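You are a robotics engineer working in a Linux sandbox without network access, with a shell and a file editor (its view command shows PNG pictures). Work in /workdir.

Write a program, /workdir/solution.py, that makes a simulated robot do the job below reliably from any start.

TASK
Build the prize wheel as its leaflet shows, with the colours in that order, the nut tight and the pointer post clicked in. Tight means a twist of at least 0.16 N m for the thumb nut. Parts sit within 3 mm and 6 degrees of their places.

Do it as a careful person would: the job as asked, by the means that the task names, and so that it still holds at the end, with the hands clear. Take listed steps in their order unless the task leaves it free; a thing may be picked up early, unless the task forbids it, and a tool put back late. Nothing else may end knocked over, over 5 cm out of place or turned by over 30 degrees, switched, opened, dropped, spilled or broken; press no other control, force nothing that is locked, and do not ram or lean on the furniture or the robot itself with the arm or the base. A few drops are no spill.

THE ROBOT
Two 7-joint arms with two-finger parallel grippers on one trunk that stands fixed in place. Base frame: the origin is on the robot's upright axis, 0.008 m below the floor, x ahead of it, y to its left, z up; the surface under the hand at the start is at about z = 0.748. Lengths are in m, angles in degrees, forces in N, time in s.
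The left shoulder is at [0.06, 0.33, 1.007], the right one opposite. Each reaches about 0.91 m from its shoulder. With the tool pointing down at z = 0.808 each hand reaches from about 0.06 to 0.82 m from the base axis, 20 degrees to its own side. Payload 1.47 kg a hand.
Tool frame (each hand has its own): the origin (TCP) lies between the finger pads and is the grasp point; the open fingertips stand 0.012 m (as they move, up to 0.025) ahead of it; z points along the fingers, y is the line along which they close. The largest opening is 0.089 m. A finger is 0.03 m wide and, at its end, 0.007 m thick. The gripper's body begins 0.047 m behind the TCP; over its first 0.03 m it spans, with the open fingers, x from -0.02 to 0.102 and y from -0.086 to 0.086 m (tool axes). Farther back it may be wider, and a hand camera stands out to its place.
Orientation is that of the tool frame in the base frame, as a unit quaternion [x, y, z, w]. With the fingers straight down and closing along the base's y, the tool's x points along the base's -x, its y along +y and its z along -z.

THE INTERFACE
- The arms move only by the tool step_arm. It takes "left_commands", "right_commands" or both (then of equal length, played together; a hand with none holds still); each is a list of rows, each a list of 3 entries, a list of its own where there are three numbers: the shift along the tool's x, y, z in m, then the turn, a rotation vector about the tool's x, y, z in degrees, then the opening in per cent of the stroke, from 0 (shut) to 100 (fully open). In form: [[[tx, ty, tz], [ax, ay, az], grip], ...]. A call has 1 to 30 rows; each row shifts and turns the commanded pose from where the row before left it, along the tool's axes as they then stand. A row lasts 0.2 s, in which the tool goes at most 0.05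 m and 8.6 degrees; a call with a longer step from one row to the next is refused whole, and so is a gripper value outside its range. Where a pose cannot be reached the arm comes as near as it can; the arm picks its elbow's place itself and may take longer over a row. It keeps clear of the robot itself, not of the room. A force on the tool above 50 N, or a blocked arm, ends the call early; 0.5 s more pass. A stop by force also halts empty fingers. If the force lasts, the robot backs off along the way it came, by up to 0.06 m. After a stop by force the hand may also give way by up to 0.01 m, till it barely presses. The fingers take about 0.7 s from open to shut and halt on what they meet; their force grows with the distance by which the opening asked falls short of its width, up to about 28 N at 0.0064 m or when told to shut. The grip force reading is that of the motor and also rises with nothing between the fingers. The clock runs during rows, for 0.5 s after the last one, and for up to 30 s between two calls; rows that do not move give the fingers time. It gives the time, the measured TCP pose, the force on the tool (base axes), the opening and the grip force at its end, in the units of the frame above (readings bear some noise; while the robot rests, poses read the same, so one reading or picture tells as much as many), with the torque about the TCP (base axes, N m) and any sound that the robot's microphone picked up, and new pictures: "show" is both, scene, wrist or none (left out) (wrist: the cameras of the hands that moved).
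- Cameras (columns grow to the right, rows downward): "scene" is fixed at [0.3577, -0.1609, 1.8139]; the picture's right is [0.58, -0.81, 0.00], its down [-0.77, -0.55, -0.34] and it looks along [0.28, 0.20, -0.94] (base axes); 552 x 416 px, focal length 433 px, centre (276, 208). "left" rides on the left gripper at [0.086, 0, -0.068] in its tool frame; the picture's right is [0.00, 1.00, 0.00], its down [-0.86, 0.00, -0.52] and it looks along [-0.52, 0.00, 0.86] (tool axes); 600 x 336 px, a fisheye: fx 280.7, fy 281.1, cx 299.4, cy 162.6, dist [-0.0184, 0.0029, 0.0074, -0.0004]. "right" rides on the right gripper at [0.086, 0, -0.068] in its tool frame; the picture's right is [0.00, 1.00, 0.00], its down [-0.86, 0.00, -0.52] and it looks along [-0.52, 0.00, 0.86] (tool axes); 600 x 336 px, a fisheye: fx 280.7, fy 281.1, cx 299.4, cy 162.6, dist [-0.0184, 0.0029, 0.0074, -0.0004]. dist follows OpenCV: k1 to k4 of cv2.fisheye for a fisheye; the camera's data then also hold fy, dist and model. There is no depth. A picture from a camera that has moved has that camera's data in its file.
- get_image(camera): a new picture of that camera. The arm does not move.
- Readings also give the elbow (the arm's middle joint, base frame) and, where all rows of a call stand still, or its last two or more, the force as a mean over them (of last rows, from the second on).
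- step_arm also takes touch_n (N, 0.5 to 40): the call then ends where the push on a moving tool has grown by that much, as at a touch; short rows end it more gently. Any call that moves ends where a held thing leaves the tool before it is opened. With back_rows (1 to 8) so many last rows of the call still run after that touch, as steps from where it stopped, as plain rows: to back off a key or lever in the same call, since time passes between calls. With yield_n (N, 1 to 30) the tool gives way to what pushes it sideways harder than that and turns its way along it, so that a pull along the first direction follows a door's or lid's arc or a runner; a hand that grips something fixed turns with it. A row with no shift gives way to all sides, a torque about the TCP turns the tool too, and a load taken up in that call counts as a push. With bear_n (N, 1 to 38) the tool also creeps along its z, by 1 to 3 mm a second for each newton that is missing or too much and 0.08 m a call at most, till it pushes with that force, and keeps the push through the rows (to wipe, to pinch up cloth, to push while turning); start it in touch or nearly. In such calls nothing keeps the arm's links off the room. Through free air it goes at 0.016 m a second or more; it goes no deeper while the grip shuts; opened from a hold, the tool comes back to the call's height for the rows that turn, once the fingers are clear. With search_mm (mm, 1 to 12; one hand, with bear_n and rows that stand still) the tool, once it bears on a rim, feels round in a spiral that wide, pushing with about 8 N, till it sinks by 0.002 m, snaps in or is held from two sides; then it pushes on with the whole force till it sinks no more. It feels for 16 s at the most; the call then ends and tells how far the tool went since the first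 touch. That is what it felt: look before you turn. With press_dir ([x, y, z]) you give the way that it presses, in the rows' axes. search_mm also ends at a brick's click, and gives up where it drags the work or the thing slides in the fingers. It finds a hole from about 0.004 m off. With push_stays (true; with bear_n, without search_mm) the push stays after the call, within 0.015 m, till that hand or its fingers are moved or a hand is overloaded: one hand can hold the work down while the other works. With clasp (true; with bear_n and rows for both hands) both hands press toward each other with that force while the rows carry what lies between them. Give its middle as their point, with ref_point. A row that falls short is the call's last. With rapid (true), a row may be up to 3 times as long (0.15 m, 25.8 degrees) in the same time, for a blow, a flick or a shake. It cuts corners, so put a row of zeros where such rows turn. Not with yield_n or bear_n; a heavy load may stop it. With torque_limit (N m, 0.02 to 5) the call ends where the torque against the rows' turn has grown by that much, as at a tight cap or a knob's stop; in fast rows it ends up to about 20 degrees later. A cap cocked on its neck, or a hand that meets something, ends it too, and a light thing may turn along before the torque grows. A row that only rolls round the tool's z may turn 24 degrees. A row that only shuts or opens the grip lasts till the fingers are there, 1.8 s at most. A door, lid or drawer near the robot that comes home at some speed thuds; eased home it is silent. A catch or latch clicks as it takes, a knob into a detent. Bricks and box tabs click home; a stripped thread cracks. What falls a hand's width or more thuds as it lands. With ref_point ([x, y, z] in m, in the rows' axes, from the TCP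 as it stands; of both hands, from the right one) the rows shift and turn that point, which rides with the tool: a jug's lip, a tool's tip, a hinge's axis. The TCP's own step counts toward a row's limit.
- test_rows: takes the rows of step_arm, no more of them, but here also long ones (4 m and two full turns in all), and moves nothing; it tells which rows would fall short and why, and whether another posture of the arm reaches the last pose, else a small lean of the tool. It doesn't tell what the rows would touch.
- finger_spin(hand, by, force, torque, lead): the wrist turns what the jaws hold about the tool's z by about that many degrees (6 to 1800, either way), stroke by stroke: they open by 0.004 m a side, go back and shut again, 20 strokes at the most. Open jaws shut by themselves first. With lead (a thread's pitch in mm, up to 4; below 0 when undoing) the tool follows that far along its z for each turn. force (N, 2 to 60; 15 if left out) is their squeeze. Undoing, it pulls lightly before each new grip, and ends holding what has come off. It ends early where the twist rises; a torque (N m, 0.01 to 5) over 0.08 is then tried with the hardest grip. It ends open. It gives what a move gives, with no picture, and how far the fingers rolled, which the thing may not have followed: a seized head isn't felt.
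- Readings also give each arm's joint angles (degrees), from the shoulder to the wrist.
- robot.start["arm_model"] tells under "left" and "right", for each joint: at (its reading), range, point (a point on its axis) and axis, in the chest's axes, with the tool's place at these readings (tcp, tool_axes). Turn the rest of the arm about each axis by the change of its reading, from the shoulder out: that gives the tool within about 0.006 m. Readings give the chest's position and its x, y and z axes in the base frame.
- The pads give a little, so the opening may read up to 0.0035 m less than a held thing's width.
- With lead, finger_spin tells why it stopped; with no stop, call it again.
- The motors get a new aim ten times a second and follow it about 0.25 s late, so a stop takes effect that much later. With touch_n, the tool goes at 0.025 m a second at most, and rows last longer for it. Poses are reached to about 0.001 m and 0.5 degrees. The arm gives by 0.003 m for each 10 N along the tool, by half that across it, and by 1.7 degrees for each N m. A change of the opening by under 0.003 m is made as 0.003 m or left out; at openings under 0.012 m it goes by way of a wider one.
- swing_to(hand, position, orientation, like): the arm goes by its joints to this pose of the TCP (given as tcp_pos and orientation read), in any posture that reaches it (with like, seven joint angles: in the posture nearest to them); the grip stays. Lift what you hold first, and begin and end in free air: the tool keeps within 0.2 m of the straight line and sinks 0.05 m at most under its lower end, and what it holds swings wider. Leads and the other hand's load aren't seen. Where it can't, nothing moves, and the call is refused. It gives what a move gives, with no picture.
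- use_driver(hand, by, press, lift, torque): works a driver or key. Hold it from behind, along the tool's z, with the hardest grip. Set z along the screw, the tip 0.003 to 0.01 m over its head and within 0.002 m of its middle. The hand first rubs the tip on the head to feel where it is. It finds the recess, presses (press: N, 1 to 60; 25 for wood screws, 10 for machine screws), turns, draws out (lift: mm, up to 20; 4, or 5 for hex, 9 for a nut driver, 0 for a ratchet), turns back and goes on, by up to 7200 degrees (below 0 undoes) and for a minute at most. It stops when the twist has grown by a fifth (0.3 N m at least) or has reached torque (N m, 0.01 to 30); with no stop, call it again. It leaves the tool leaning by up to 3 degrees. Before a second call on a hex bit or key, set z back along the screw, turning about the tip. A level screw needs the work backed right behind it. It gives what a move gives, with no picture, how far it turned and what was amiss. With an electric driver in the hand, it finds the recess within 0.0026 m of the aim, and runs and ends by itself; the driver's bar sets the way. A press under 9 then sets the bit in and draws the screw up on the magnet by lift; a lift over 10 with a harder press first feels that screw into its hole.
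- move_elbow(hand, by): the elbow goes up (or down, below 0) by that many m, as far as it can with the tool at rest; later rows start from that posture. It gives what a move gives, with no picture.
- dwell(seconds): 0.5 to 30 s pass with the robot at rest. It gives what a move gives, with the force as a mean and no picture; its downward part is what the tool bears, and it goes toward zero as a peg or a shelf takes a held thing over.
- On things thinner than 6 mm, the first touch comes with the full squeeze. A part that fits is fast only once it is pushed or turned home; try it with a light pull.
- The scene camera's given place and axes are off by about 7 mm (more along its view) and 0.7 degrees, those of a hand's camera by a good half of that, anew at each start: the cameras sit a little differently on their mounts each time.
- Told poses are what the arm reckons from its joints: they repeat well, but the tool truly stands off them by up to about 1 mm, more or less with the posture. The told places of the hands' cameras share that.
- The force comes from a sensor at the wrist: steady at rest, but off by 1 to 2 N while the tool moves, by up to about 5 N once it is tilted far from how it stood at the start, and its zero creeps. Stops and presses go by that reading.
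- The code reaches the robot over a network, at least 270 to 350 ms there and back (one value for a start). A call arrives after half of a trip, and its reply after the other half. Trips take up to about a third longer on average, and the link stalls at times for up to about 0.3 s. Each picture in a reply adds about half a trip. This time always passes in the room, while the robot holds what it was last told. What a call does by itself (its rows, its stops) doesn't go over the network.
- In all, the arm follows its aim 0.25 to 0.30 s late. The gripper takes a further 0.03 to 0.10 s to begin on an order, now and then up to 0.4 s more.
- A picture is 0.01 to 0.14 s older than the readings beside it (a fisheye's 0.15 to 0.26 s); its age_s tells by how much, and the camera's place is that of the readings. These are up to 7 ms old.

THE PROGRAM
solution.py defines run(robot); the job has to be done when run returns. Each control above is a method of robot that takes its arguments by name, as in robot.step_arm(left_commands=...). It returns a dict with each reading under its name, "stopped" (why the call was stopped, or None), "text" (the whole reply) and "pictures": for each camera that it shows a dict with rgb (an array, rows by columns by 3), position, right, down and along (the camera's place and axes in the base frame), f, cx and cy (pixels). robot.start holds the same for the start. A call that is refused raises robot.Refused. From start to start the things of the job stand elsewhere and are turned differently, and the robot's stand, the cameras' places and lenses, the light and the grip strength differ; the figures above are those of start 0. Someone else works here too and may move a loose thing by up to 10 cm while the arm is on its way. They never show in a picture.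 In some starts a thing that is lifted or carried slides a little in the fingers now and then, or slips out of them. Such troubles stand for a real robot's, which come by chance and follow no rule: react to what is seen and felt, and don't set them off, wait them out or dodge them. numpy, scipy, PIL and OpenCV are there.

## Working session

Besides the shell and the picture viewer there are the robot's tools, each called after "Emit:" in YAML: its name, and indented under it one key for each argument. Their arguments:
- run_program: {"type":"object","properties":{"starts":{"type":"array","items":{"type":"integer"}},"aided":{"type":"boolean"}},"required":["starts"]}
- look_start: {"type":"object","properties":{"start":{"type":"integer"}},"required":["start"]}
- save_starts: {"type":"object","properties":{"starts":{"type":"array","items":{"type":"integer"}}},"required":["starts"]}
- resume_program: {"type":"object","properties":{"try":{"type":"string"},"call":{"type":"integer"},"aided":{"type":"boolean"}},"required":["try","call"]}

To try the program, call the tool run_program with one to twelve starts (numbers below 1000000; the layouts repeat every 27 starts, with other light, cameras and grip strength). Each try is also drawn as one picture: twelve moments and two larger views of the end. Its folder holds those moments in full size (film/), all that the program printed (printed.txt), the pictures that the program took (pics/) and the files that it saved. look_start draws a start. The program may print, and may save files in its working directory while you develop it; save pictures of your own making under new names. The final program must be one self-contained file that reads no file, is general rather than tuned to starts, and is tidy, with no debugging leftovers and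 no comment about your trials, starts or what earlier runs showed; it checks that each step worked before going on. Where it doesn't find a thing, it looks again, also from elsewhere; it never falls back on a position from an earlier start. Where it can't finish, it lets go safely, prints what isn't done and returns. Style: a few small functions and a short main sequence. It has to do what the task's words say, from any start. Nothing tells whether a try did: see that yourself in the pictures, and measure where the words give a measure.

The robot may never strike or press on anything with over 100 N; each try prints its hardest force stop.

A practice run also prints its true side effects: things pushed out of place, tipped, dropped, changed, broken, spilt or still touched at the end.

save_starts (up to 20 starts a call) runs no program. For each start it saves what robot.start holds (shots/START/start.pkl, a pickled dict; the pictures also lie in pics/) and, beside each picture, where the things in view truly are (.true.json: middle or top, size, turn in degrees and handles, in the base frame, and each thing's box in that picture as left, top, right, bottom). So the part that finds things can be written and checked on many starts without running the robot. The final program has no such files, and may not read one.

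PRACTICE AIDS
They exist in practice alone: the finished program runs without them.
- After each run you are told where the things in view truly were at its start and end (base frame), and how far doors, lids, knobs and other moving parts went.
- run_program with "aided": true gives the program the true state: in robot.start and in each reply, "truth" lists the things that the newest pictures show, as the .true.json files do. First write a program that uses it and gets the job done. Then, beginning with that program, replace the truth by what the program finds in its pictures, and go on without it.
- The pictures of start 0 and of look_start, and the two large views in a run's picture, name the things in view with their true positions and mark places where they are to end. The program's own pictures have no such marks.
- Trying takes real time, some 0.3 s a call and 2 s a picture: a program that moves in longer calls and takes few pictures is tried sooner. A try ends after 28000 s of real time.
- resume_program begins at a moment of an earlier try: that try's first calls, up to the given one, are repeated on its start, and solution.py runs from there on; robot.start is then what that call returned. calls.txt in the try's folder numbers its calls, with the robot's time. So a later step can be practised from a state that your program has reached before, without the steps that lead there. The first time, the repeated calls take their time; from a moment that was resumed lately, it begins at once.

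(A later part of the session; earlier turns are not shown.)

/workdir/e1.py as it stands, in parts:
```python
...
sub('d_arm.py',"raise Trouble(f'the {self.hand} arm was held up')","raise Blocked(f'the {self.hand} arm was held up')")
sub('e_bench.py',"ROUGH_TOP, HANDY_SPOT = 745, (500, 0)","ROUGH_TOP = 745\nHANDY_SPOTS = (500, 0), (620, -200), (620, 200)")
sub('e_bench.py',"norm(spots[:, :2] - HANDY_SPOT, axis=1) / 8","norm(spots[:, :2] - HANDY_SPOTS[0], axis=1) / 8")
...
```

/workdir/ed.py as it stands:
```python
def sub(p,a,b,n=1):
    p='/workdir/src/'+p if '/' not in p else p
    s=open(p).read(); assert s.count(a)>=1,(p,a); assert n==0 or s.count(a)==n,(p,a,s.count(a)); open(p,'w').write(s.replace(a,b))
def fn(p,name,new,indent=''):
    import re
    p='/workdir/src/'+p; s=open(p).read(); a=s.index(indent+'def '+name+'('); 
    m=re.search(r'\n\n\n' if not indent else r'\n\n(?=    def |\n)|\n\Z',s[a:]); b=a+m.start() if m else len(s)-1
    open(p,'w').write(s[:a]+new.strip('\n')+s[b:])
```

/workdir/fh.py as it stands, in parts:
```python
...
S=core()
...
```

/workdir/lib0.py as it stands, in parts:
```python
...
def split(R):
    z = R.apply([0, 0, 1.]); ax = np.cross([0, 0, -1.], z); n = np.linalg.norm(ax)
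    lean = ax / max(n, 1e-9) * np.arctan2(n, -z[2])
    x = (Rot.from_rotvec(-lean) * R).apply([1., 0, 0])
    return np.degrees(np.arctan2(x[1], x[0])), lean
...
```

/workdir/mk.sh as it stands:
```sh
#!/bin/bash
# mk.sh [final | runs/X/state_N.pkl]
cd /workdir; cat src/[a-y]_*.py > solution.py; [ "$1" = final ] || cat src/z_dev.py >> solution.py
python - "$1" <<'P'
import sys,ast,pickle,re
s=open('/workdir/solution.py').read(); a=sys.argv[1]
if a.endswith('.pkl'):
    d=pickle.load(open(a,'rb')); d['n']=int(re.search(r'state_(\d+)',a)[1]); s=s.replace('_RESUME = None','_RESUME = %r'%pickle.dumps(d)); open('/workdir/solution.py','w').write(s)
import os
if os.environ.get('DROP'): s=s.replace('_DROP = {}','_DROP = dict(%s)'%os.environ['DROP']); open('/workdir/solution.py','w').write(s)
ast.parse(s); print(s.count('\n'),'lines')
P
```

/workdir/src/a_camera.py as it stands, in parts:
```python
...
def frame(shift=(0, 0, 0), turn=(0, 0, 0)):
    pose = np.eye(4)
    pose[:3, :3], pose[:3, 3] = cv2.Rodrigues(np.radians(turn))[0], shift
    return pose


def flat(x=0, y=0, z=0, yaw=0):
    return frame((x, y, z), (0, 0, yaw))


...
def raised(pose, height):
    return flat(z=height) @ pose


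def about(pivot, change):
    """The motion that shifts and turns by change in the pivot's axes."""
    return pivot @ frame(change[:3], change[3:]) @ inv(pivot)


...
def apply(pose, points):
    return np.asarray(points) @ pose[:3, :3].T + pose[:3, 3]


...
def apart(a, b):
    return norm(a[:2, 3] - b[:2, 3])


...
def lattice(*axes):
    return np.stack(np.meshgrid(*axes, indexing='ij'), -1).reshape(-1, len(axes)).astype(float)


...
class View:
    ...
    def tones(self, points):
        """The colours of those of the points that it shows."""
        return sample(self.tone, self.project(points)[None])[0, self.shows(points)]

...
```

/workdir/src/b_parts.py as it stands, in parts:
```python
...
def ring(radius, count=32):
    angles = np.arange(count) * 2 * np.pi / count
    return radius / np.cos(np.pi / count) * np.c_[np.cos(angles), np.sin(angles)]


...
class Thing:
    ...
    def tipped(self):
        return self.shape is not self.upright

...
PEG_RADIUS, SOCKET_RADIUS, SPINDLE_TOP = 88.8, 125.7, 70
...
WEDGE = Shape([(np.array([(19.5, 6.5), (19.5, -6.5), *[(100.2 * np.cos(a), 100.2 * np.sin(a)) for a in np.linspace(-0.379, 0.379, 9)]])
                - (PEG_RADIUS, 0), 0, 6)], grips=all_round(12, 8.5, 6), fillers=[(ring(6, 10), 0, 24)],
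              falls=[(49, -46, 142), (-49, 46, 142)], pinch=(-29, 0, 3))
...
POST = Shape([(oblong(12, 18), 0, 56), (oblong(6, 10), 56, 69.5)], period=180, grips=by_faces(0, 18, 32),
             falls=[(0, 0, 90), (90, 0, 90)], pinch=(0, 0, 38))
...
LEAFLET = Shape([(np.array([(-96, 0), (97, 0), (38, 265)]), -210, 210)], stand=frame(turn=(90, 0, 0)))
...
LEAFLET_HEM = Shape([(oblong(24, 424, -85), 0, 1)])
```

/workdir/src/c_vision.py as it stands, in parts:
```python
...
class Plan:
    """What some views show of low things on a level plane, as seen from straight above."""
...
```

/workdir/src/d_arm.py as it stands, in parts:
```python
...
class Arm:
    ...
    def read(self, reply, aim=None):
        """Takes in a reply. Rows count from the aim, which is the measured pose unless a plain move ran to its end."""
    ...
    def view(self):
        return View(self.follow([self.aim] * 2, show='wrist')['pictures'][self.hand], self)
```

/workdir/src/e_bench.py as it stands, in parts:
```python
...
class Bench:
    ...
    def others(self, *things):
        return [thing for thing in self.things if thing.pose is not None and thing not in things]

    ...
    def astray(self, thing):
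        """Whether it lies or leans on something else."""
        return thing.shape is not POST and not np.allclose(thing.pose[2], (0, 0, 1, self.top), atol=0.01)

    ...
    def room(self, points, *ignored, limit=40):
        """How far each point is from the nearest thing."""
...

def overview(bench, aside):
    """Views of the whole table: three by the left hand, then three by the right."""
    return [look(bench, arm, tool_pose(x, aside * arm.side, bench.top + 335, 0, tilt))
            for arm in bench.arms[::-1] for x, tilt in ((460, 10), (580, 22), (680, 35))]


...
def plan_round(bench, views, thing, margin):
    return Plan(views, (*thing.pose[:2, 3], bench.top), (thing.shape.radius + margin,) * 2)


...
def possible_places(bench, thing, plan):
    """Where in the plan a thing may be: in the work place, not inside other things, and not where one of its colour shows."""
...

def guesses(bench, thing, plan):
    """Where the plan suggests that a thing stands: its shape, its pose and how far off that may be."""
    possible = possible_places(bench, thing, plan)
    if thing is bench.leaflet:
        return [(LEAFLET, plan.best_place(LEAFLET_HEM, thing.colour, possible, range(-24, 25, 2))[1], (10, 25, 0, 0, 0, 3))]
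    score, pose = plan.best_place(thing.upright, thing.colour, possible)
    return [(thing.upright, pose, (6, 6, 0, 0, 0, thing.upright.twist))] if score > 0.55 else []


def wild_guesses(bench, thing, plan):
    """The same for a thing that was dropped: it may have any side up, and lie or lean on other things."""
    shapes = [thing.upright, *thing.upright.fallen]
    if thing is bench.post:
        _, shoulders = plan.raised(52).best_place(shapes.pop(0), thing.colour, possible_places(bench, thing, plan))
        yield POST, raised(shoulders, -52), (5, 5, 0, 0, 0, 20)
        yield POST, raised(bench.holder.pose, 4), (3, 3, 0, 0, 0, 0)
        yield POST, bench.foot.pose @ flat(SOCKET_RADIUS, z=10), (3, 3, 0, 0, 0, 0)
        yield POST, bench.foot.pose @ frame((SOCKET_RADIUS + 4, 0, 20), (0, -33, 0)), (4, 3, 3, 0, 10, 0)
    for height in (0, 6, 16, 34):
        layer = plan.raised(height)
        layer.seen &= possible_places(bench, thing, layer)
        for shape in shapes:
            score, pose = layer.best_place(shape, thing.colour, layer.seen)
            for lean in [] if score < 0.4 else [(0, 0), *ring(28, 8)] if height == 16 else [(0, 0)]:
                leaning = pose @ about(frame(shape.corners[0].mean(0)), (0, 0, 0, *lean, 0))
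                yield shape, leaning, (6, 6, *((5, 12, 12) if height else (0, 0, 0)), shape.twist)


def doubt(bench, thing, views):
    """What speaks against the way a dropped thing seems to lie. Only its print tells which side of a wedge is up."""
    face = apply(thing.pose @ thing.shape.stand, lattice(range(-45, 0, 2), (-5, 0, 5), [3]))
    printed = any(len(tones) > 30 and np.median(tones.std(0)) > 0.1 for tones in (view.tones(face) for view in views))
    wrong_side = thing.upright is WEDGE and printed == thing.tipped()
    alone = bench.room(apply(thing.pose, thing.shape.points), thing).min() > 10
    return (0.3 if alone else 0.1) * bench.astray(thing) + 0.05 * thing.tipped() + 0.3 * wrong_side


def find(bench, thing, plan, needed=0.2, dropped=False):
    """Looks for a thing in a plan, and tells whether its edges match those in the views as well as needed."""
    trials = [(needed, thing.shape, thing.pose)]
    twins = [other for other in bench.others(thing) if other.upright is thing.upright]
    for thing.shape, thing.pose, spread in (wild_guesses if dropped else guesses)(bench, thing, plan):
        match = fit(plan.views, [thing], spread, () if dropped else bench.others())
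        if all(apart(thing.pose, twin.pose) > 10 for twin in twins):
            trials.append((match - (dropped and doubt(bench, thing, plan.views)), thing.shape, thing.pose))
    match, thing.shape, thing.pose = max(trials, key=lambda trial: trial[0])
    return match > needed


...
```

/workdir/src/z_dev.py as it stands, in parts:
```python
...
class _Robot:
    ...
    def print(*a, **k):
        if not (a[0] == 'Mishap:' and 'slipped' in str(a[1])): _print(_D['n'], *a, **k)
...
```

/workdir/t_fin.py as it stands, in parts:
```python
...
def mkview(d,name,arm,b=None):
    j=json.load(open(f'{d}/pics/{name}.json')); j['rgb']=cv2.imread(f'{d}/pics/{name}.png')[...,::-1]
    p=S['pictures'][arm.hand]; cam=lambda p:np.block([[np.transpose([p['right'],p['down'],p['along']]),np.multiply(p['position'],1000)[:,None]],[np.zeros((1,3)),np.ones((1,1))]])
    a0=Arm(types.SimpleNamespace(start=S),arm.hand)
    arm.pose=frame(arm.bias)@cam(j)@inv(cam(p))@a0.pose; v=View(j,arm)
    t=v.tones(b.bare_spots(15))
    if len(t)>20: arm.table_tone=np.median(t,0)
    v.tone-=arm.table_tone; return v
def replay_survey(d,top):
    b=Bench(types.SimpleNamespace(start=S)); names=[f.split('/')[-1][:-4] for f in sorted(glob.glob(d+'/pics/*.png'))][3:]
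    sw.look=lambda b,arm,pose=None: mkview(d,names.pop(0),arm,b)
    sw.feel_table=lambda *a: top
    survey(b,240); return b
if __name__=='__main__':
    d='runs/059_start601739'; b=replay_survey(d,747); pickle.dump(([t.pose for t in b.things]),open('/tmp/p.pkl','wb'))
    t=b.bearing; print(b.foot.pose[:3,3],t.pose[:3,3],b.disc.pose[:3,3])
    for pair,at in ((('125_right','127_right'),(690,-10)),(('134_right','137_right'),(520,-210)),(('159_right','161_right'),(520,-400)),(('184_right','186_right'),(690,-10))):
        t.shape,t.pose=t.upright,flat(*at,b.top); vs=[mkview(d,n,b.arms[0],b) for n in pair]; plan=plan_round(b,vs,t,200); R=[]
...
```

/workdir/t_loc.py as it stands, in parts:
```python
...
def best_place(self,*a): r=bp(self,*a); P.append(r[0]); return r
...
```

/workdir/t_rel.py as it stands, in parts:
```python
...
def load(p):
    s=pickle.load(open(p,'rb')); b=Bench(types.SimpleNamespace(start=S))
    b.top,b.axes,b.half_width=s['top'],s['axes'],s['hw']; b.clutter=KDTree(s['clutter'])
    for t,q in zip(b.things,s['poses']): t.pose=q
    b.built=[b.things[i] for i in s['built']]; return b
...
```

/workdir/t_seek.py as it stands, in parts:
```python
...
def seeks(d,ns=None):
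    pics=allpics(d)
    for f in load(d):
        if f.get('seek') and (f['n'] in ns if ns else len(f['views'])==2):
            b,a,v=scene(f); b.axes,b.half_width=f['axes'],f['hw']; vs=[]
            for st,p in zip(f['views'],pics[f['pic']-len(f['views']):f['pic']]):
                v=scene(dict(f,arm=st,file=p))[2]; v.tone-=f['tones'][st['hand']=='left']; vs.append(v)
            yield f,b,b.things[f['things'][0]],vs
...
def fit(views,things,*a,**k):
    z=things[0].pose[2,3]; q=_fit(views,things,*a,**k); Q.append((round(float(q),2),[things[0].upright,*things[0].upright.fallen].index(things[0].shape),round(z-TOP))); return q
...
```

```bash
cd /workdir && cat > t_hyp.py <<'E'
from t_seek import *
import t_seek
S.fit=_fit
_bp=S.Plan.best_place; last=[0]
def bp(self,*a):
    r=_bp(self,*a); last[0]=float(r[0]); return r
S.Plan.best_place=bp
out=[]; k=0
for d in sorted(glob.glob('runs/*')):
    try: G=seeks(d); first=next(G)
    except Exception as e: continue
    import itertools
    for f,b,t,vs in itertools.chain([first],G):
        k+=1
        if k%2!=int(sys.argv[1]): continue
        plan=S.plan_round(b,vs,t,200); at=t.pose; H=[]
        twins=[o for o in b.others(t) if o.upright is t.upright]
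        tr=[x for x in f['truth'] if all(w in x['name'] for w in t.name.split()) and not (t.name=='pointer' and 'post' in x['name'])]
        for t.shape,t.pose,spread in S.wild_guesses(b,t,plan):
            q=S.fit(vs,[t],spread)
            if not all(S.apart(t.pose,w.pose)>10 for w in twins): continue
            c=S.apply(t.pose,np.vstack(t.shape.corners)); P=S.apply(t.pose,t.shape.points)
            H.append(dict(q=q,score=last[0],doubt=S.doubt(b,t,vs),tipped=t.tipped(),astray=b.astray(t),gap=b.room(P,t).min(),low=c[:,2].min()-b.top,mid=(c.min(0)+c.max(0))/2,pose=t.pose,shape=[t.upright,*t.upright.fallen].index(t.shape),away=S.apart(at,t.pose)))
        out.append(dict(run=d,n=f['n'],name=t.name,truth=tr,aided=bool(f['truth']),H=H,at=at,top=b.top,twins=[w.pose for w in twins]))
    pickle.dump(out,open(f'/tmp/hyp{sys.argv[1]}.pkl','wb'))
print(len(out))
E
export OMP_NUM_THREADS=1 OPENBLAS_NUM_THREADS=1; (python t_hyp.py 0 & python t_hyp.py 1; wait) 2>&1 | tail
```

```text
Traceback (most recent call last):
Traceback (most recent call last):
  File "/workdir/t_hyp.py", line 3, in <module>
    S.fit=_fit
          ^^^^
  File "/workdir/t_hyp.py", line 3, in <module>
    S.fit=_fit
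          ^^^^
NameError: name '_fit' is not defined. Did you mean: 'fit'?
NameError: name '_fit' is not defined. Did you mean: 'fit'?
```

```bash
cd /workdir && sed -i 's/^S.fit=_fit/S.fit=t_seek._fit/' t_hyp.py; export OMP_NUM_THREADS=1 OPENBLAS_NUM_THREADS=1; (python t_hyp.py 0 & python t_hyp.py 1; wait) 2>&1 | tail
```

```text
Still running in the background as job /tmp/bash_jobs.1000/ec064255b6ac (pid 16340).
```

```bash
cd /workdir && cp /tmp/hyp?.pkl . && cat > t_hyp2.py <<'E'
import pickle,numpy as np,itertools,collections
np.set_printoptions(suppress=True,precision=2,linewidth=200)
D=pickle.load(open('hyp0.pkl','rb'))+pickle.load(open('hyp1.pkl','rb'))
A=[s for s in D if s['aided']]
for s in A:
    tr=[np.array(t['centre'])*1000 for t in s['truth']]
    if 'wedge' in s['name']: tr=[c for c in tr if all(np.linalg.norm((w@[-28.8,0,0,1])[:2]-c[:2])>6 for w in s['twins'])]
    s['tr']=tr
    for h in s['H']: h['err']=min([np.linalg.norm(h['mid'][:2]-c[:2]) for c in tr]+[999])
lim=lambda s: 35 if 'wedge' in s['name'] else 20
def ev(f,need):
    c=collections.Counter()
    for s in A:
        h=max(s['H'],key=f,default=None); can=any(x['err']<lim(s) for x in s['H'])
        r='none' if h is None or f(h)<=need else 'exact' if h['err']<7 else 'near' if h['err']<lim(s) else 'false'
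        c[r+('' if can else '*')]+=1
    return dict(sorted(c.items()))
if __name__=='__main__':
    print(len(D),len(A)); print('old',ev(lambda h:h['q']-h['doubt'],.35))
    for k in (.5,1,1.5):
        for need in (.25,.35): print(k,need,ev(lambda h:h['q']-h['doubt']+k*(h['score']-.7),need))
    for k in (1,2):
        for need in (.25,.35): print('clip',k,need,ev(lambda h:h['q']-h['doubt']+k*min(h['score']-.7,0),need))
    for name in ('bearing','disc','wedge','cover','nut','post','pointer'):
        T=[];F=[]
        for s in A:
            if name not in s['name']: continue
            for L,ok in ((T,True),(F,False)):
                H=[h for h in s['H'] if (h['err']<lim(s))==ok]
                if H: h=max(H,key=lambda h:h['q']-h['doubt']); L.append((h['q']-h['doubt'],h['score'],min(h['gap'],h['low'])))
        print(name,len(T),len(F)); 
        for L in (T,F):
            if L: print('   ',*np.percentile(L,[5,25,50,75,95],axis=0).T)
E
python t_hyp2.py
```

```text
434 323
old {'exact': 174, 'false': 1, 'false*': 10, 'near': 98, 'none': 3, 'none*': 37}
0.5 0.25 {'exact': 177, 'false': 1, 'false*': 18, 'near': 98, 'none*': 29}
0.5 0.35 {'exact': 177, 'false': 1, 'false*': 6, 'near': 98, 'none*': 41}
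1 0.25 {'exact': 178, 'false*': 12, 'near': 98, 'none*': 35}
1 0.35 {'exact': 178, 'false*': 6, 'near': 98, 'none*': 41}
1.5 0.25 {'exact': 175, 'false': 2, 'false*': 9, 'near': 99, 'none*': 38}
1.5 0.35 {'exact': 172, 'false': 2, 'false*': 6, 'near': 98, 'none': 4, 'none*': 41}
clip 1 0.25 {'exact': 177, 'false': 1, 'false*': 9, 'near': 98, 'none*': 38}
clip 1 0.35 {'exact': 174, 'false': 1, 'false*': 5, 'near': 98, 'none': 3, 'none*': 42}
clip 2 0.25 {'exact': 173, 'false': 4, 'false*': 6, 'near': 98, 'none': 1, 'none*': 41}
clip 2 0.35 {'exact': 167, 'false': 2, 'false*': 4, 'near': 87, 'none': 20, 'none*': 43}
bearing 3 4
    [0.72 0.73 0.74 0.76 0.78] [0.54 0.67 0.84 0.86 0.88] [-0.57 -0.32  0.    0.    0.  ]
    [0.42 0.46 0.49 0.51 0.54] [0.57 0.57 0.61 0.69 0.8 ] [-6.21 -1.98 -0.11  1.76  5.99]
disc 29 1
    [0.34 0.41 0.49 0.5  0.73] [0.62 0.76 0.78 0.87 0.93] [-0.    0.06  0.27  0.44  0.55]
    [0.38 0.38 0.38 0.38 0.38] [0.57 0.57 0.57 0.57 0.57] [0. 0. 0. 0. 0.]
wedge 176 16
    [0.54 0.6  0.78 0.82 0.9 ] [0.47 0.75 0.78 0.85 0.91] [-1.49  0.    0.    1.53  1.93]
    [0.15 0.24 0.33 0.34 0.47] [0.49 0.59 0.61 0.73 0.79] [-1.83  0.    0.    0.    0.  ]
cover 1 1
    [0.84 0.84 0.84 0.84 0.84] [0.91 0.91 0.91 0.91 0.91] [0. 0. 0. 0. 0.]
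    [0.4 0.4 0.4 0.4 0.4] [0.59 0.59 0.59 0.59 0.59] [-3.82 -3.82 -3.82 -3.82 -3.82]
nut 15 9
    [0.52 0.58 0.71 0.72 0.81] [0.71 0.76 0.81 0.87 0.88] [0. 0. 0. 0. 0.]
    [-0.24 -0.02  0.36  0.39  0.6 ] [0.47 0.6  0.69 0.71 0.73] [-3.36 -1.69  0.   27.94 36.27]
post 31 39
    [0.51 0.55 0.57 0.68 0.72] [0.54 0.65 0.81 0.87 1.01] [-1.41  0.    0.    0.    0.  ]
    [0.21 0.31 0.36 0.38 0.45] [0.41 0.46 0.5  0.56 0.66] [-10.44  -6.57  -3.3    0.     0.44]
pointer 20 21
    [0.39 0.42 0.58 0.61 0.66] [0.83 0.85 0.85 0.87 0.89] [-0.15  0.    0.    0.    0.  ]
    [0.18 0.2  0.22 0.24 0.3 ] [0.62 0.69 0.71 0.72 0.75] [0. 0. 0. 0. 0.]
```

```bash
cd /workdir && cat > t_hyp3.py <<'E'
from t_hyp2 import *
for s in D:
    if s['name']=='post':
        for h in s['H'][1:4]: h['score']=.7
old=lambda h:h['q']-h['doubt']
def new(h):
    gap=min(h['gap'],h['low']) if h['astray'] else 0
    d=h['doubt']-(0.2 if h['astray'] and h['gap']>10 else 0)+(np.clip((h['gap']-3)/35,0,.2) if h['astray'] else 0)
    return h['q']-d+h['score']-.7
for need in (.25,.35,.4,.45): print(need,ev(new,need))
desc=lambda h:'%.2f/%.2f q%.2f s%.2f sh%d gap%.0f %s'%(old(h),new(h),h['q'],h['score'],h['shape'],h['gap'],np.int32(h['mid']-(0,0,s['top'])))
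for s in D:
    if not s['H']: continue
    a,b=max(s['H'],key=old),max(s['H'],key=new)
    if s['aided']:
        if b['err']>=lim(s) and new(b)>.35: print('FALSE',s['run'][5:],s['n'],s['name'],desc(b),[np.int32(c-(0,0,s['top'])) for c in s['tr']])
        if b['err']<lim(s) and new(b)<.42: print('WEAK',s['run'][5:],s['n'],s['name'],desc(b))
    elif np.linalg.norm(a['mid']-b['mid'])>6 or a['shape']!=b['shape'] or (old(a)>.35)!=(new(b)>.35):
        if max(old(a),new(b))>.35: print('CHG',s['run'][5:],s['n'],s['name'],desc(a),'=>',desc(b))
E
python t_hyp3.py
```

```text
0.25 {'exact': 177, 'false': 1, 'false*': 12, 'near': 98, 'none*': 35}
0.35 {'exact': 177, 'false': 1, 'false*': 7, 'near': 97, 'none': 1, 'none*': 40}
0.4 {'exact': 175, 'false*': 4, 'near': 87, 'none': 14, 'none*': 43}
0.45 {'exact': 171, 'false*': 2, 'near': 82, 'none': 23, 'none*': 45}
WEAK 025_start3 667 post 0.54/0.38 q0.54 s0.54 sh0 gap8 [766 -18  34]
WEAK 025_start3 679 post 0.54/0.38 q0.54 s0.54 sh0 gap8 [766 -18  34]
WEAK 028_start3 322 green wedge 0.51/0.40 q0.61 s0.59 sh0 gap3 [523 216  13]
WEAK 028_start3 334 green wedge 0.54/0.40 q0.64 s0.59 sh0 gap4 [523 216  12]
WEAK 028_start3 346 green wedge 0.54/0.39 q0.64 s0.58 sh0 gap4 [523 216  12]
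WEAK 028_start3 544 green wedge 0.42/0.33 q0.52 s0.61 sh0 gap3 [483 228  11]
WEAK 028_start3 576 green wedge 0.50/0.40 q0.60 s0.60 sh0 gap3 [484 228  13]
WEAK 028_start3 608 green wedge 0.52/0.39 q0.62 s0.59 sh0 gap4 [484 228  12]
WEAK 028_start3 640 green wedge 0.53/0.42 q0.63 s0.60 sh0 gap3 [484 228  13]
FALSE 036_start9 654 blue wedge 0.42/0.43 q0.42 s0.71 sh0 gap40 [551 168  12] [array([502, 100,  12], dtype=int32)]
FALSE 037_start20 583 green wedge 0.33/0.39 q0.38 s0.76 sh1 gap40 [365  36  21] [array([425, -29,   5], dtype=int32)]
FALSE 039_start27 106 bearing 0.47/0.41 q0.47 s0.64 sh0 gap11 [447  72   5] [array([502,   0,   4], dtype=int32)]
CHG 046_start2725 390 nut 0.67/0.48 q0.82 s0.68 sh1 gap9 [ 481 -208   30] => 0.61/0.56 q0.96 s0.65 sh1 gap21 [ 471 -214   48]
CHG 053_start2705 383 post 0.45/0.28 q0.50 s0.53 sh1 gap5 [707  36   6] => 0.45/0.28 q0.50 s0.53 sh1 gap5 [707  36   6]
CHG 054_start542977 446 pointer 0.34/0.46 q0.39 s0.82 sh1 gap26 [ 707 -143   12] => 0.34/0.46 q0.39 s0.82 sh1 gap26 [ 707 -143   12]
WEAK 025_start3 661 post 0.55/0.41 q0.55 s0.55 sh0 gap8 [766 -18  34]
FALSE 025_start3 673 post 0.37/0.37 q0.37 s0.70 sh0 gap-7 [749  35  47] [array([768, -19,  34], dtype=int32)]
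WEAK 025_start3 685 post 0.54/0.40 q0.54 s0.56 sh0 gap8 [766 -18  34]
WEAK 028_start3 316 green wedge 0.52/0.38 q0.62 s0.59 sh0 gap4 [523 216  12]
WEAK 028_start3 328 green wedge 0.52/0.39 q0.62 s0.59 sh0 gap4 [523 216  13]
WEAK 028_start3 340 green wedge 0.54/0.39 q0.64 s0.59 sh0 gap4 [523 216  11]
WEAK 028_start3 352 green wedge 0.52/0.39 q0.62 s0.59 sh0 gap4 [523 217  12]
FALSE 028_start3 441 yellow wedge 0.61/0.83 q0.76 s0.92 sh2 gap3 [522 198  12] []
WEAK 028_start3 560 green wedge 0.52/0.41 q0.62 s0.59 sh0 gap3 [484 228  14]
WEAK 028_start3 592 green wedge 0.54/0.38 q0.64 s0.60 sh0 gap5 [484 228  12]
WEAK 028_start3 624 green wedge 0.51/0.41 q0.61 s0.59 sh0 gap2 [484 227  14]
FALSE 028_start3 774 post 0.37/0.37 q0.37 s0.70 sh0 gap-9 [748  34  44] [array([717, -54,   8], dtype=int32)]
FALSE 029_start9 941 nut 0.74/0.75 q0.79 s0.71 sh2 gap40 [763 243   8] [array([787, 289,  75], dtype=int32)]
FALSE 034_start28 439 nut 0.39/0.37 q0.39 s0.69 sh0 gap40 [448  70   8] [array([502,  -1,   7], dtype=int32)]
CHG 046_start2725 413 nut 0.58/0.37 q0.73 s0.64 sh1 gap8 [ 481 -207   29] => 0.34/0.39 q0.69 s0.75 sh1 gap18 [ 474 -215   19]
CHG 046_start2725 566 post 0.45/0.13 q0.45 s0.38 sh0 gap4 [545 -53  34] => 0.23/0.23 q0.23 s0.70 sh0 gap-8 [ 725 -159   44]
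CHG 046_start2725 611 post 0.36/0.29 q0.41 s0.63 sh1 gap40 [548  55   6] => 0.36/0.29 q0.41 s0.63 sh1 gap40 [548  55   6]
CHG 046_start2725 862 pointer 0.37/0.29 q0.37 s0.62 sh0 gap40 [427  54   7] => 0.37/0.29 q0.37 s0.62 sh0 gap40 [427  54   7]
CHG 054_start542977 423 pointer 0.31/0.43 q0.36 s0.83 sh1 gap25 [ 706 -143   12] => 0.31/0.43 q0.36 s0.83 sh1 gap25 [ 706 -143   12]
CHG 054_start542977 471 pointer 0.34/0.50 q0.39 s0.87 sh1 gap40 [393  74  12] => 0.34/0.50 q0.39 s0.87 sh1 gap40 [393  74  12]
```

```bash
cd /workdir && cat > e3.py <<'E'
from ed import *
fn('e_bench.py','guesses','''
def guesses(bench, thing, plan):
    """Where the plan suggests that a thing stands."""
    possible = possible_places(bench, thing, plan)
    if thing is bench.leaflet:
        return [Guess(LEAFLET, plan.best_place(LEAFLET_HEM, thing.colour, possible, range(-24, 25, 2))[1], (10, 25, 0, 0, 0, 3))]
    score, pose = plan.best_place(thing.upright, thing.colour, possible)
    return [Guess(thing.upright, pose, (6, 6, 0, 0, 0, thing.upright.twist))] if score > 0.55 else []
''')
fn('e_bench.py','wild_guesses','''
def wild_guesses(bench, thing, plan):
    """The same for a thing that was dropped: it may have any side up, and lie or lean on other things."""
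    shapes = [thing.upright, *thing.upright.fallen]
    if thing is bench.post:
        _, shoulders = plan.raised(52).best_place(shapes.pop(0), thing.colour, possible_places(bench, thing, plan))
        yield Guess(POST, raised(shoulders, -52), (5, 5, 0, 0, 0, 20))
        yield Guess(POST, raised(bench.holder.pose, 4), (3, 3, 0, 0, 0, 0))
        yield Guess(POST, bench.foot.pose @ flat(SOCKET_RADIUS, z=10), (3, 3, 0, 0, 0, 0))
        yield Guess(POST, bench.foot.pose @ frame((SOCKET_RADIUS + 4, 0, 20), (0, -33, 0)), (4, 3, 3, 0, 10, 0))
    for height in (0, 6, 16, 34):
        layer = plan.raised(height)
        layer.seen &= possible_places(bench, thing, layer)
        for shape in shapes:
            score, pose = layer.best_place(shape, thing.colour, layer.seen)
            for lean in [] if score < 0.4 else [(0, 0), *ring(28, 8)] if height == 16 else [(0, 0)]:
                leaning = pose @ about(frame(shape.corners[0].mean(0)), (0, 0, 0, *lean, 0))
                yield Guess(shape, leaning, (6, 6, *((5, 12, 12) if height else (0, 0, 0)), shape.twist), 0.8 * (score - 0.7))
''')
fn('e_bench.py','doubt','''
def doubt(bench, thing, views):
    """What speaks against the way a dropped thing seems to lie. Only its print tells which side of a wedge is up."""
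    face = apply(thing.pose @ thing.shape.stand, lattice(range(-45, 0, 2), (-5, 0, 5), [3]))
    printed = any(len(tones) > 30 and np.median(tones.std(0)) > 0.1 for tones in (view.tones(face) for view in views))
    wrong_side = thing.upright is WEDGE and printed == thing.tipped()
    unpropped = np.clip(bench.room(apply(thing.pose, thing.shape.points), thing).min() / 35, 0.1, 0.3)
    return unpropped * bench.astray(thing) + 0.05 * thing.tipped() + 0.3 * wrong_side
''')
sub('e_bench.py','''    for thing.shape, thing.pose, spread in (wild_guesses if dropped else guesses)(bench, thing, plan):
        match = fit(plan.views, [thing], spread, () if dropped else bench.others())''','''    for thing.shape, thing.pose, spread, merit in (wild_guesses if dropped else guesses)(bench, thing, plan):
        match = fit(plan.views, [thing], spread, () if dropped else bench.others()) + merit''')
sub('e_bench.py','''def overview(bench, aside):''','''Guess = namedtuple('Guess', 'shape pose spread merit', defaults=[0])


def overview(bench, aside):''')
E
python e3.py && ./mk.sh final && python lint.py && python - <<'E'
exec(open('t_fin.py').read().split("if __name__")[0])
d='runs/059_start601739'; b=replay_survey(d,747); t=b.bearing
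for pair,at in ((('125_right','127_right'),(690,-10)),(('134_right','137_right'),(520,-210)),(('159_right','161_right'),(520,-400)),(('184_right','186_right'),(690,-10)),(('199_right','201_right'),(520,-210))):
    t.shape,t.pose=t.upright,flat(*at,b.top); vs=[mkview(d,n,b.arms[0],b) for n in pair]
    print(pair,find(b,t,plan_round(b,vs,t,200),.35,True),t.tipped(),t.pose[:3,3])
E
python t_rel2.py | grep "pointer"; ./mk.sh; python -c "
import random
random.seed(5)
for grp in ([7,22,24,12,16,18,2,19,15,6,20,0],[1,3,4,5,8,9,10,11,13,14,17,21],[23,25,26]):
    print([random.randrange(100,37000)*27+k for k in grp])"
```

```text
1380 lines
unused set()
long []
('125_right', '127_right') True False [679.  -23.4 752. ]
('134_right', '137_right') False False [ 520. -210.  747.]
('159_right', '161_right') False False [ 520. -400.  747.]
('184_right', '186_right') True False [678.5 -20.8 747. ]
('199_right', '201_right') True True [ 521.5 -408.8  761.5]
2 pointer [ 727 -387] direct 52 relay 3 r 0 -> [480  10] side -0.00 wrist 423 pitch 39 | on 19 ('r', 10) 2.2s
6 pointer [ 826 -304] direct 45 relay 26 r 20 -> [470  10] side -0.06 wrist 355 pitch 5 | on 15 ('r', 20) 1.4s
7 pointer [ 908 -231] direct 102 relay 79 r 50 -> [620 200] side -0.33 wrist 423 pitch -9 | on 6 ('l', 0) 1.2s
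9 pointer [ 757 -334] direct 76 relay 11 r 0 -> [450  30] side -0.00 wrist 395 pitch 37 | on 22 ('l', 20) 2.1s
12 pointer [ 883 -186] direct inf relay 71 r 40 -> [460 -10] side -0.23 wrist 298 pitch -25 | on 22 ('l', -10) 1.3s
13 pointer [ 773 -319] direct 63 relay 8 r 10 -> [450  30] side 0.05 wrist 376 pitch 22 | on 22 ('l', 20) 2.0s
16 pointer [ 891 -211] direct 95 relay 96 r 40 -> [480 -10] side -0.25 wrist 310 pitch -26 | on 13 ('l', 20) 1.3s
18 pointer [ 879 -301] direct 295 relay 48 r 40 -> [460  20] side -0.13 wrist 305 pitch -30 | on 16 ('r', 20) 1.2s
20 pointer [ 806 -276] direct 335 relay 34 r 10 -> [430 -30] side -0.03 wrist 351 pitch 17 | on 15 ('r', 20) 1.8s
22 pointer [ 920 -363] direct 194 relay 183 r 50 -> [470   0] side 0.36 wrist 369 pitch -36 | on 16 ('r', 20) 1.4s
24 pointer [ 896 -339] direct 287 relay 122 r 50 -> [470  20] side -0.30 wrist 286 pitch -39 | on 10 ('r', 10) 1.5s
1530 lines
[454687, 637114, 940596, 54012, 826621, 443385, 94448, 280252, 203028, 660561, 832700, 438993]
[676432, 964848, 183118, 443885, 25901, 386190, 724906, 497243, 324877, 691808, 285110, 129999]
[248261, 789829, 226907]
```

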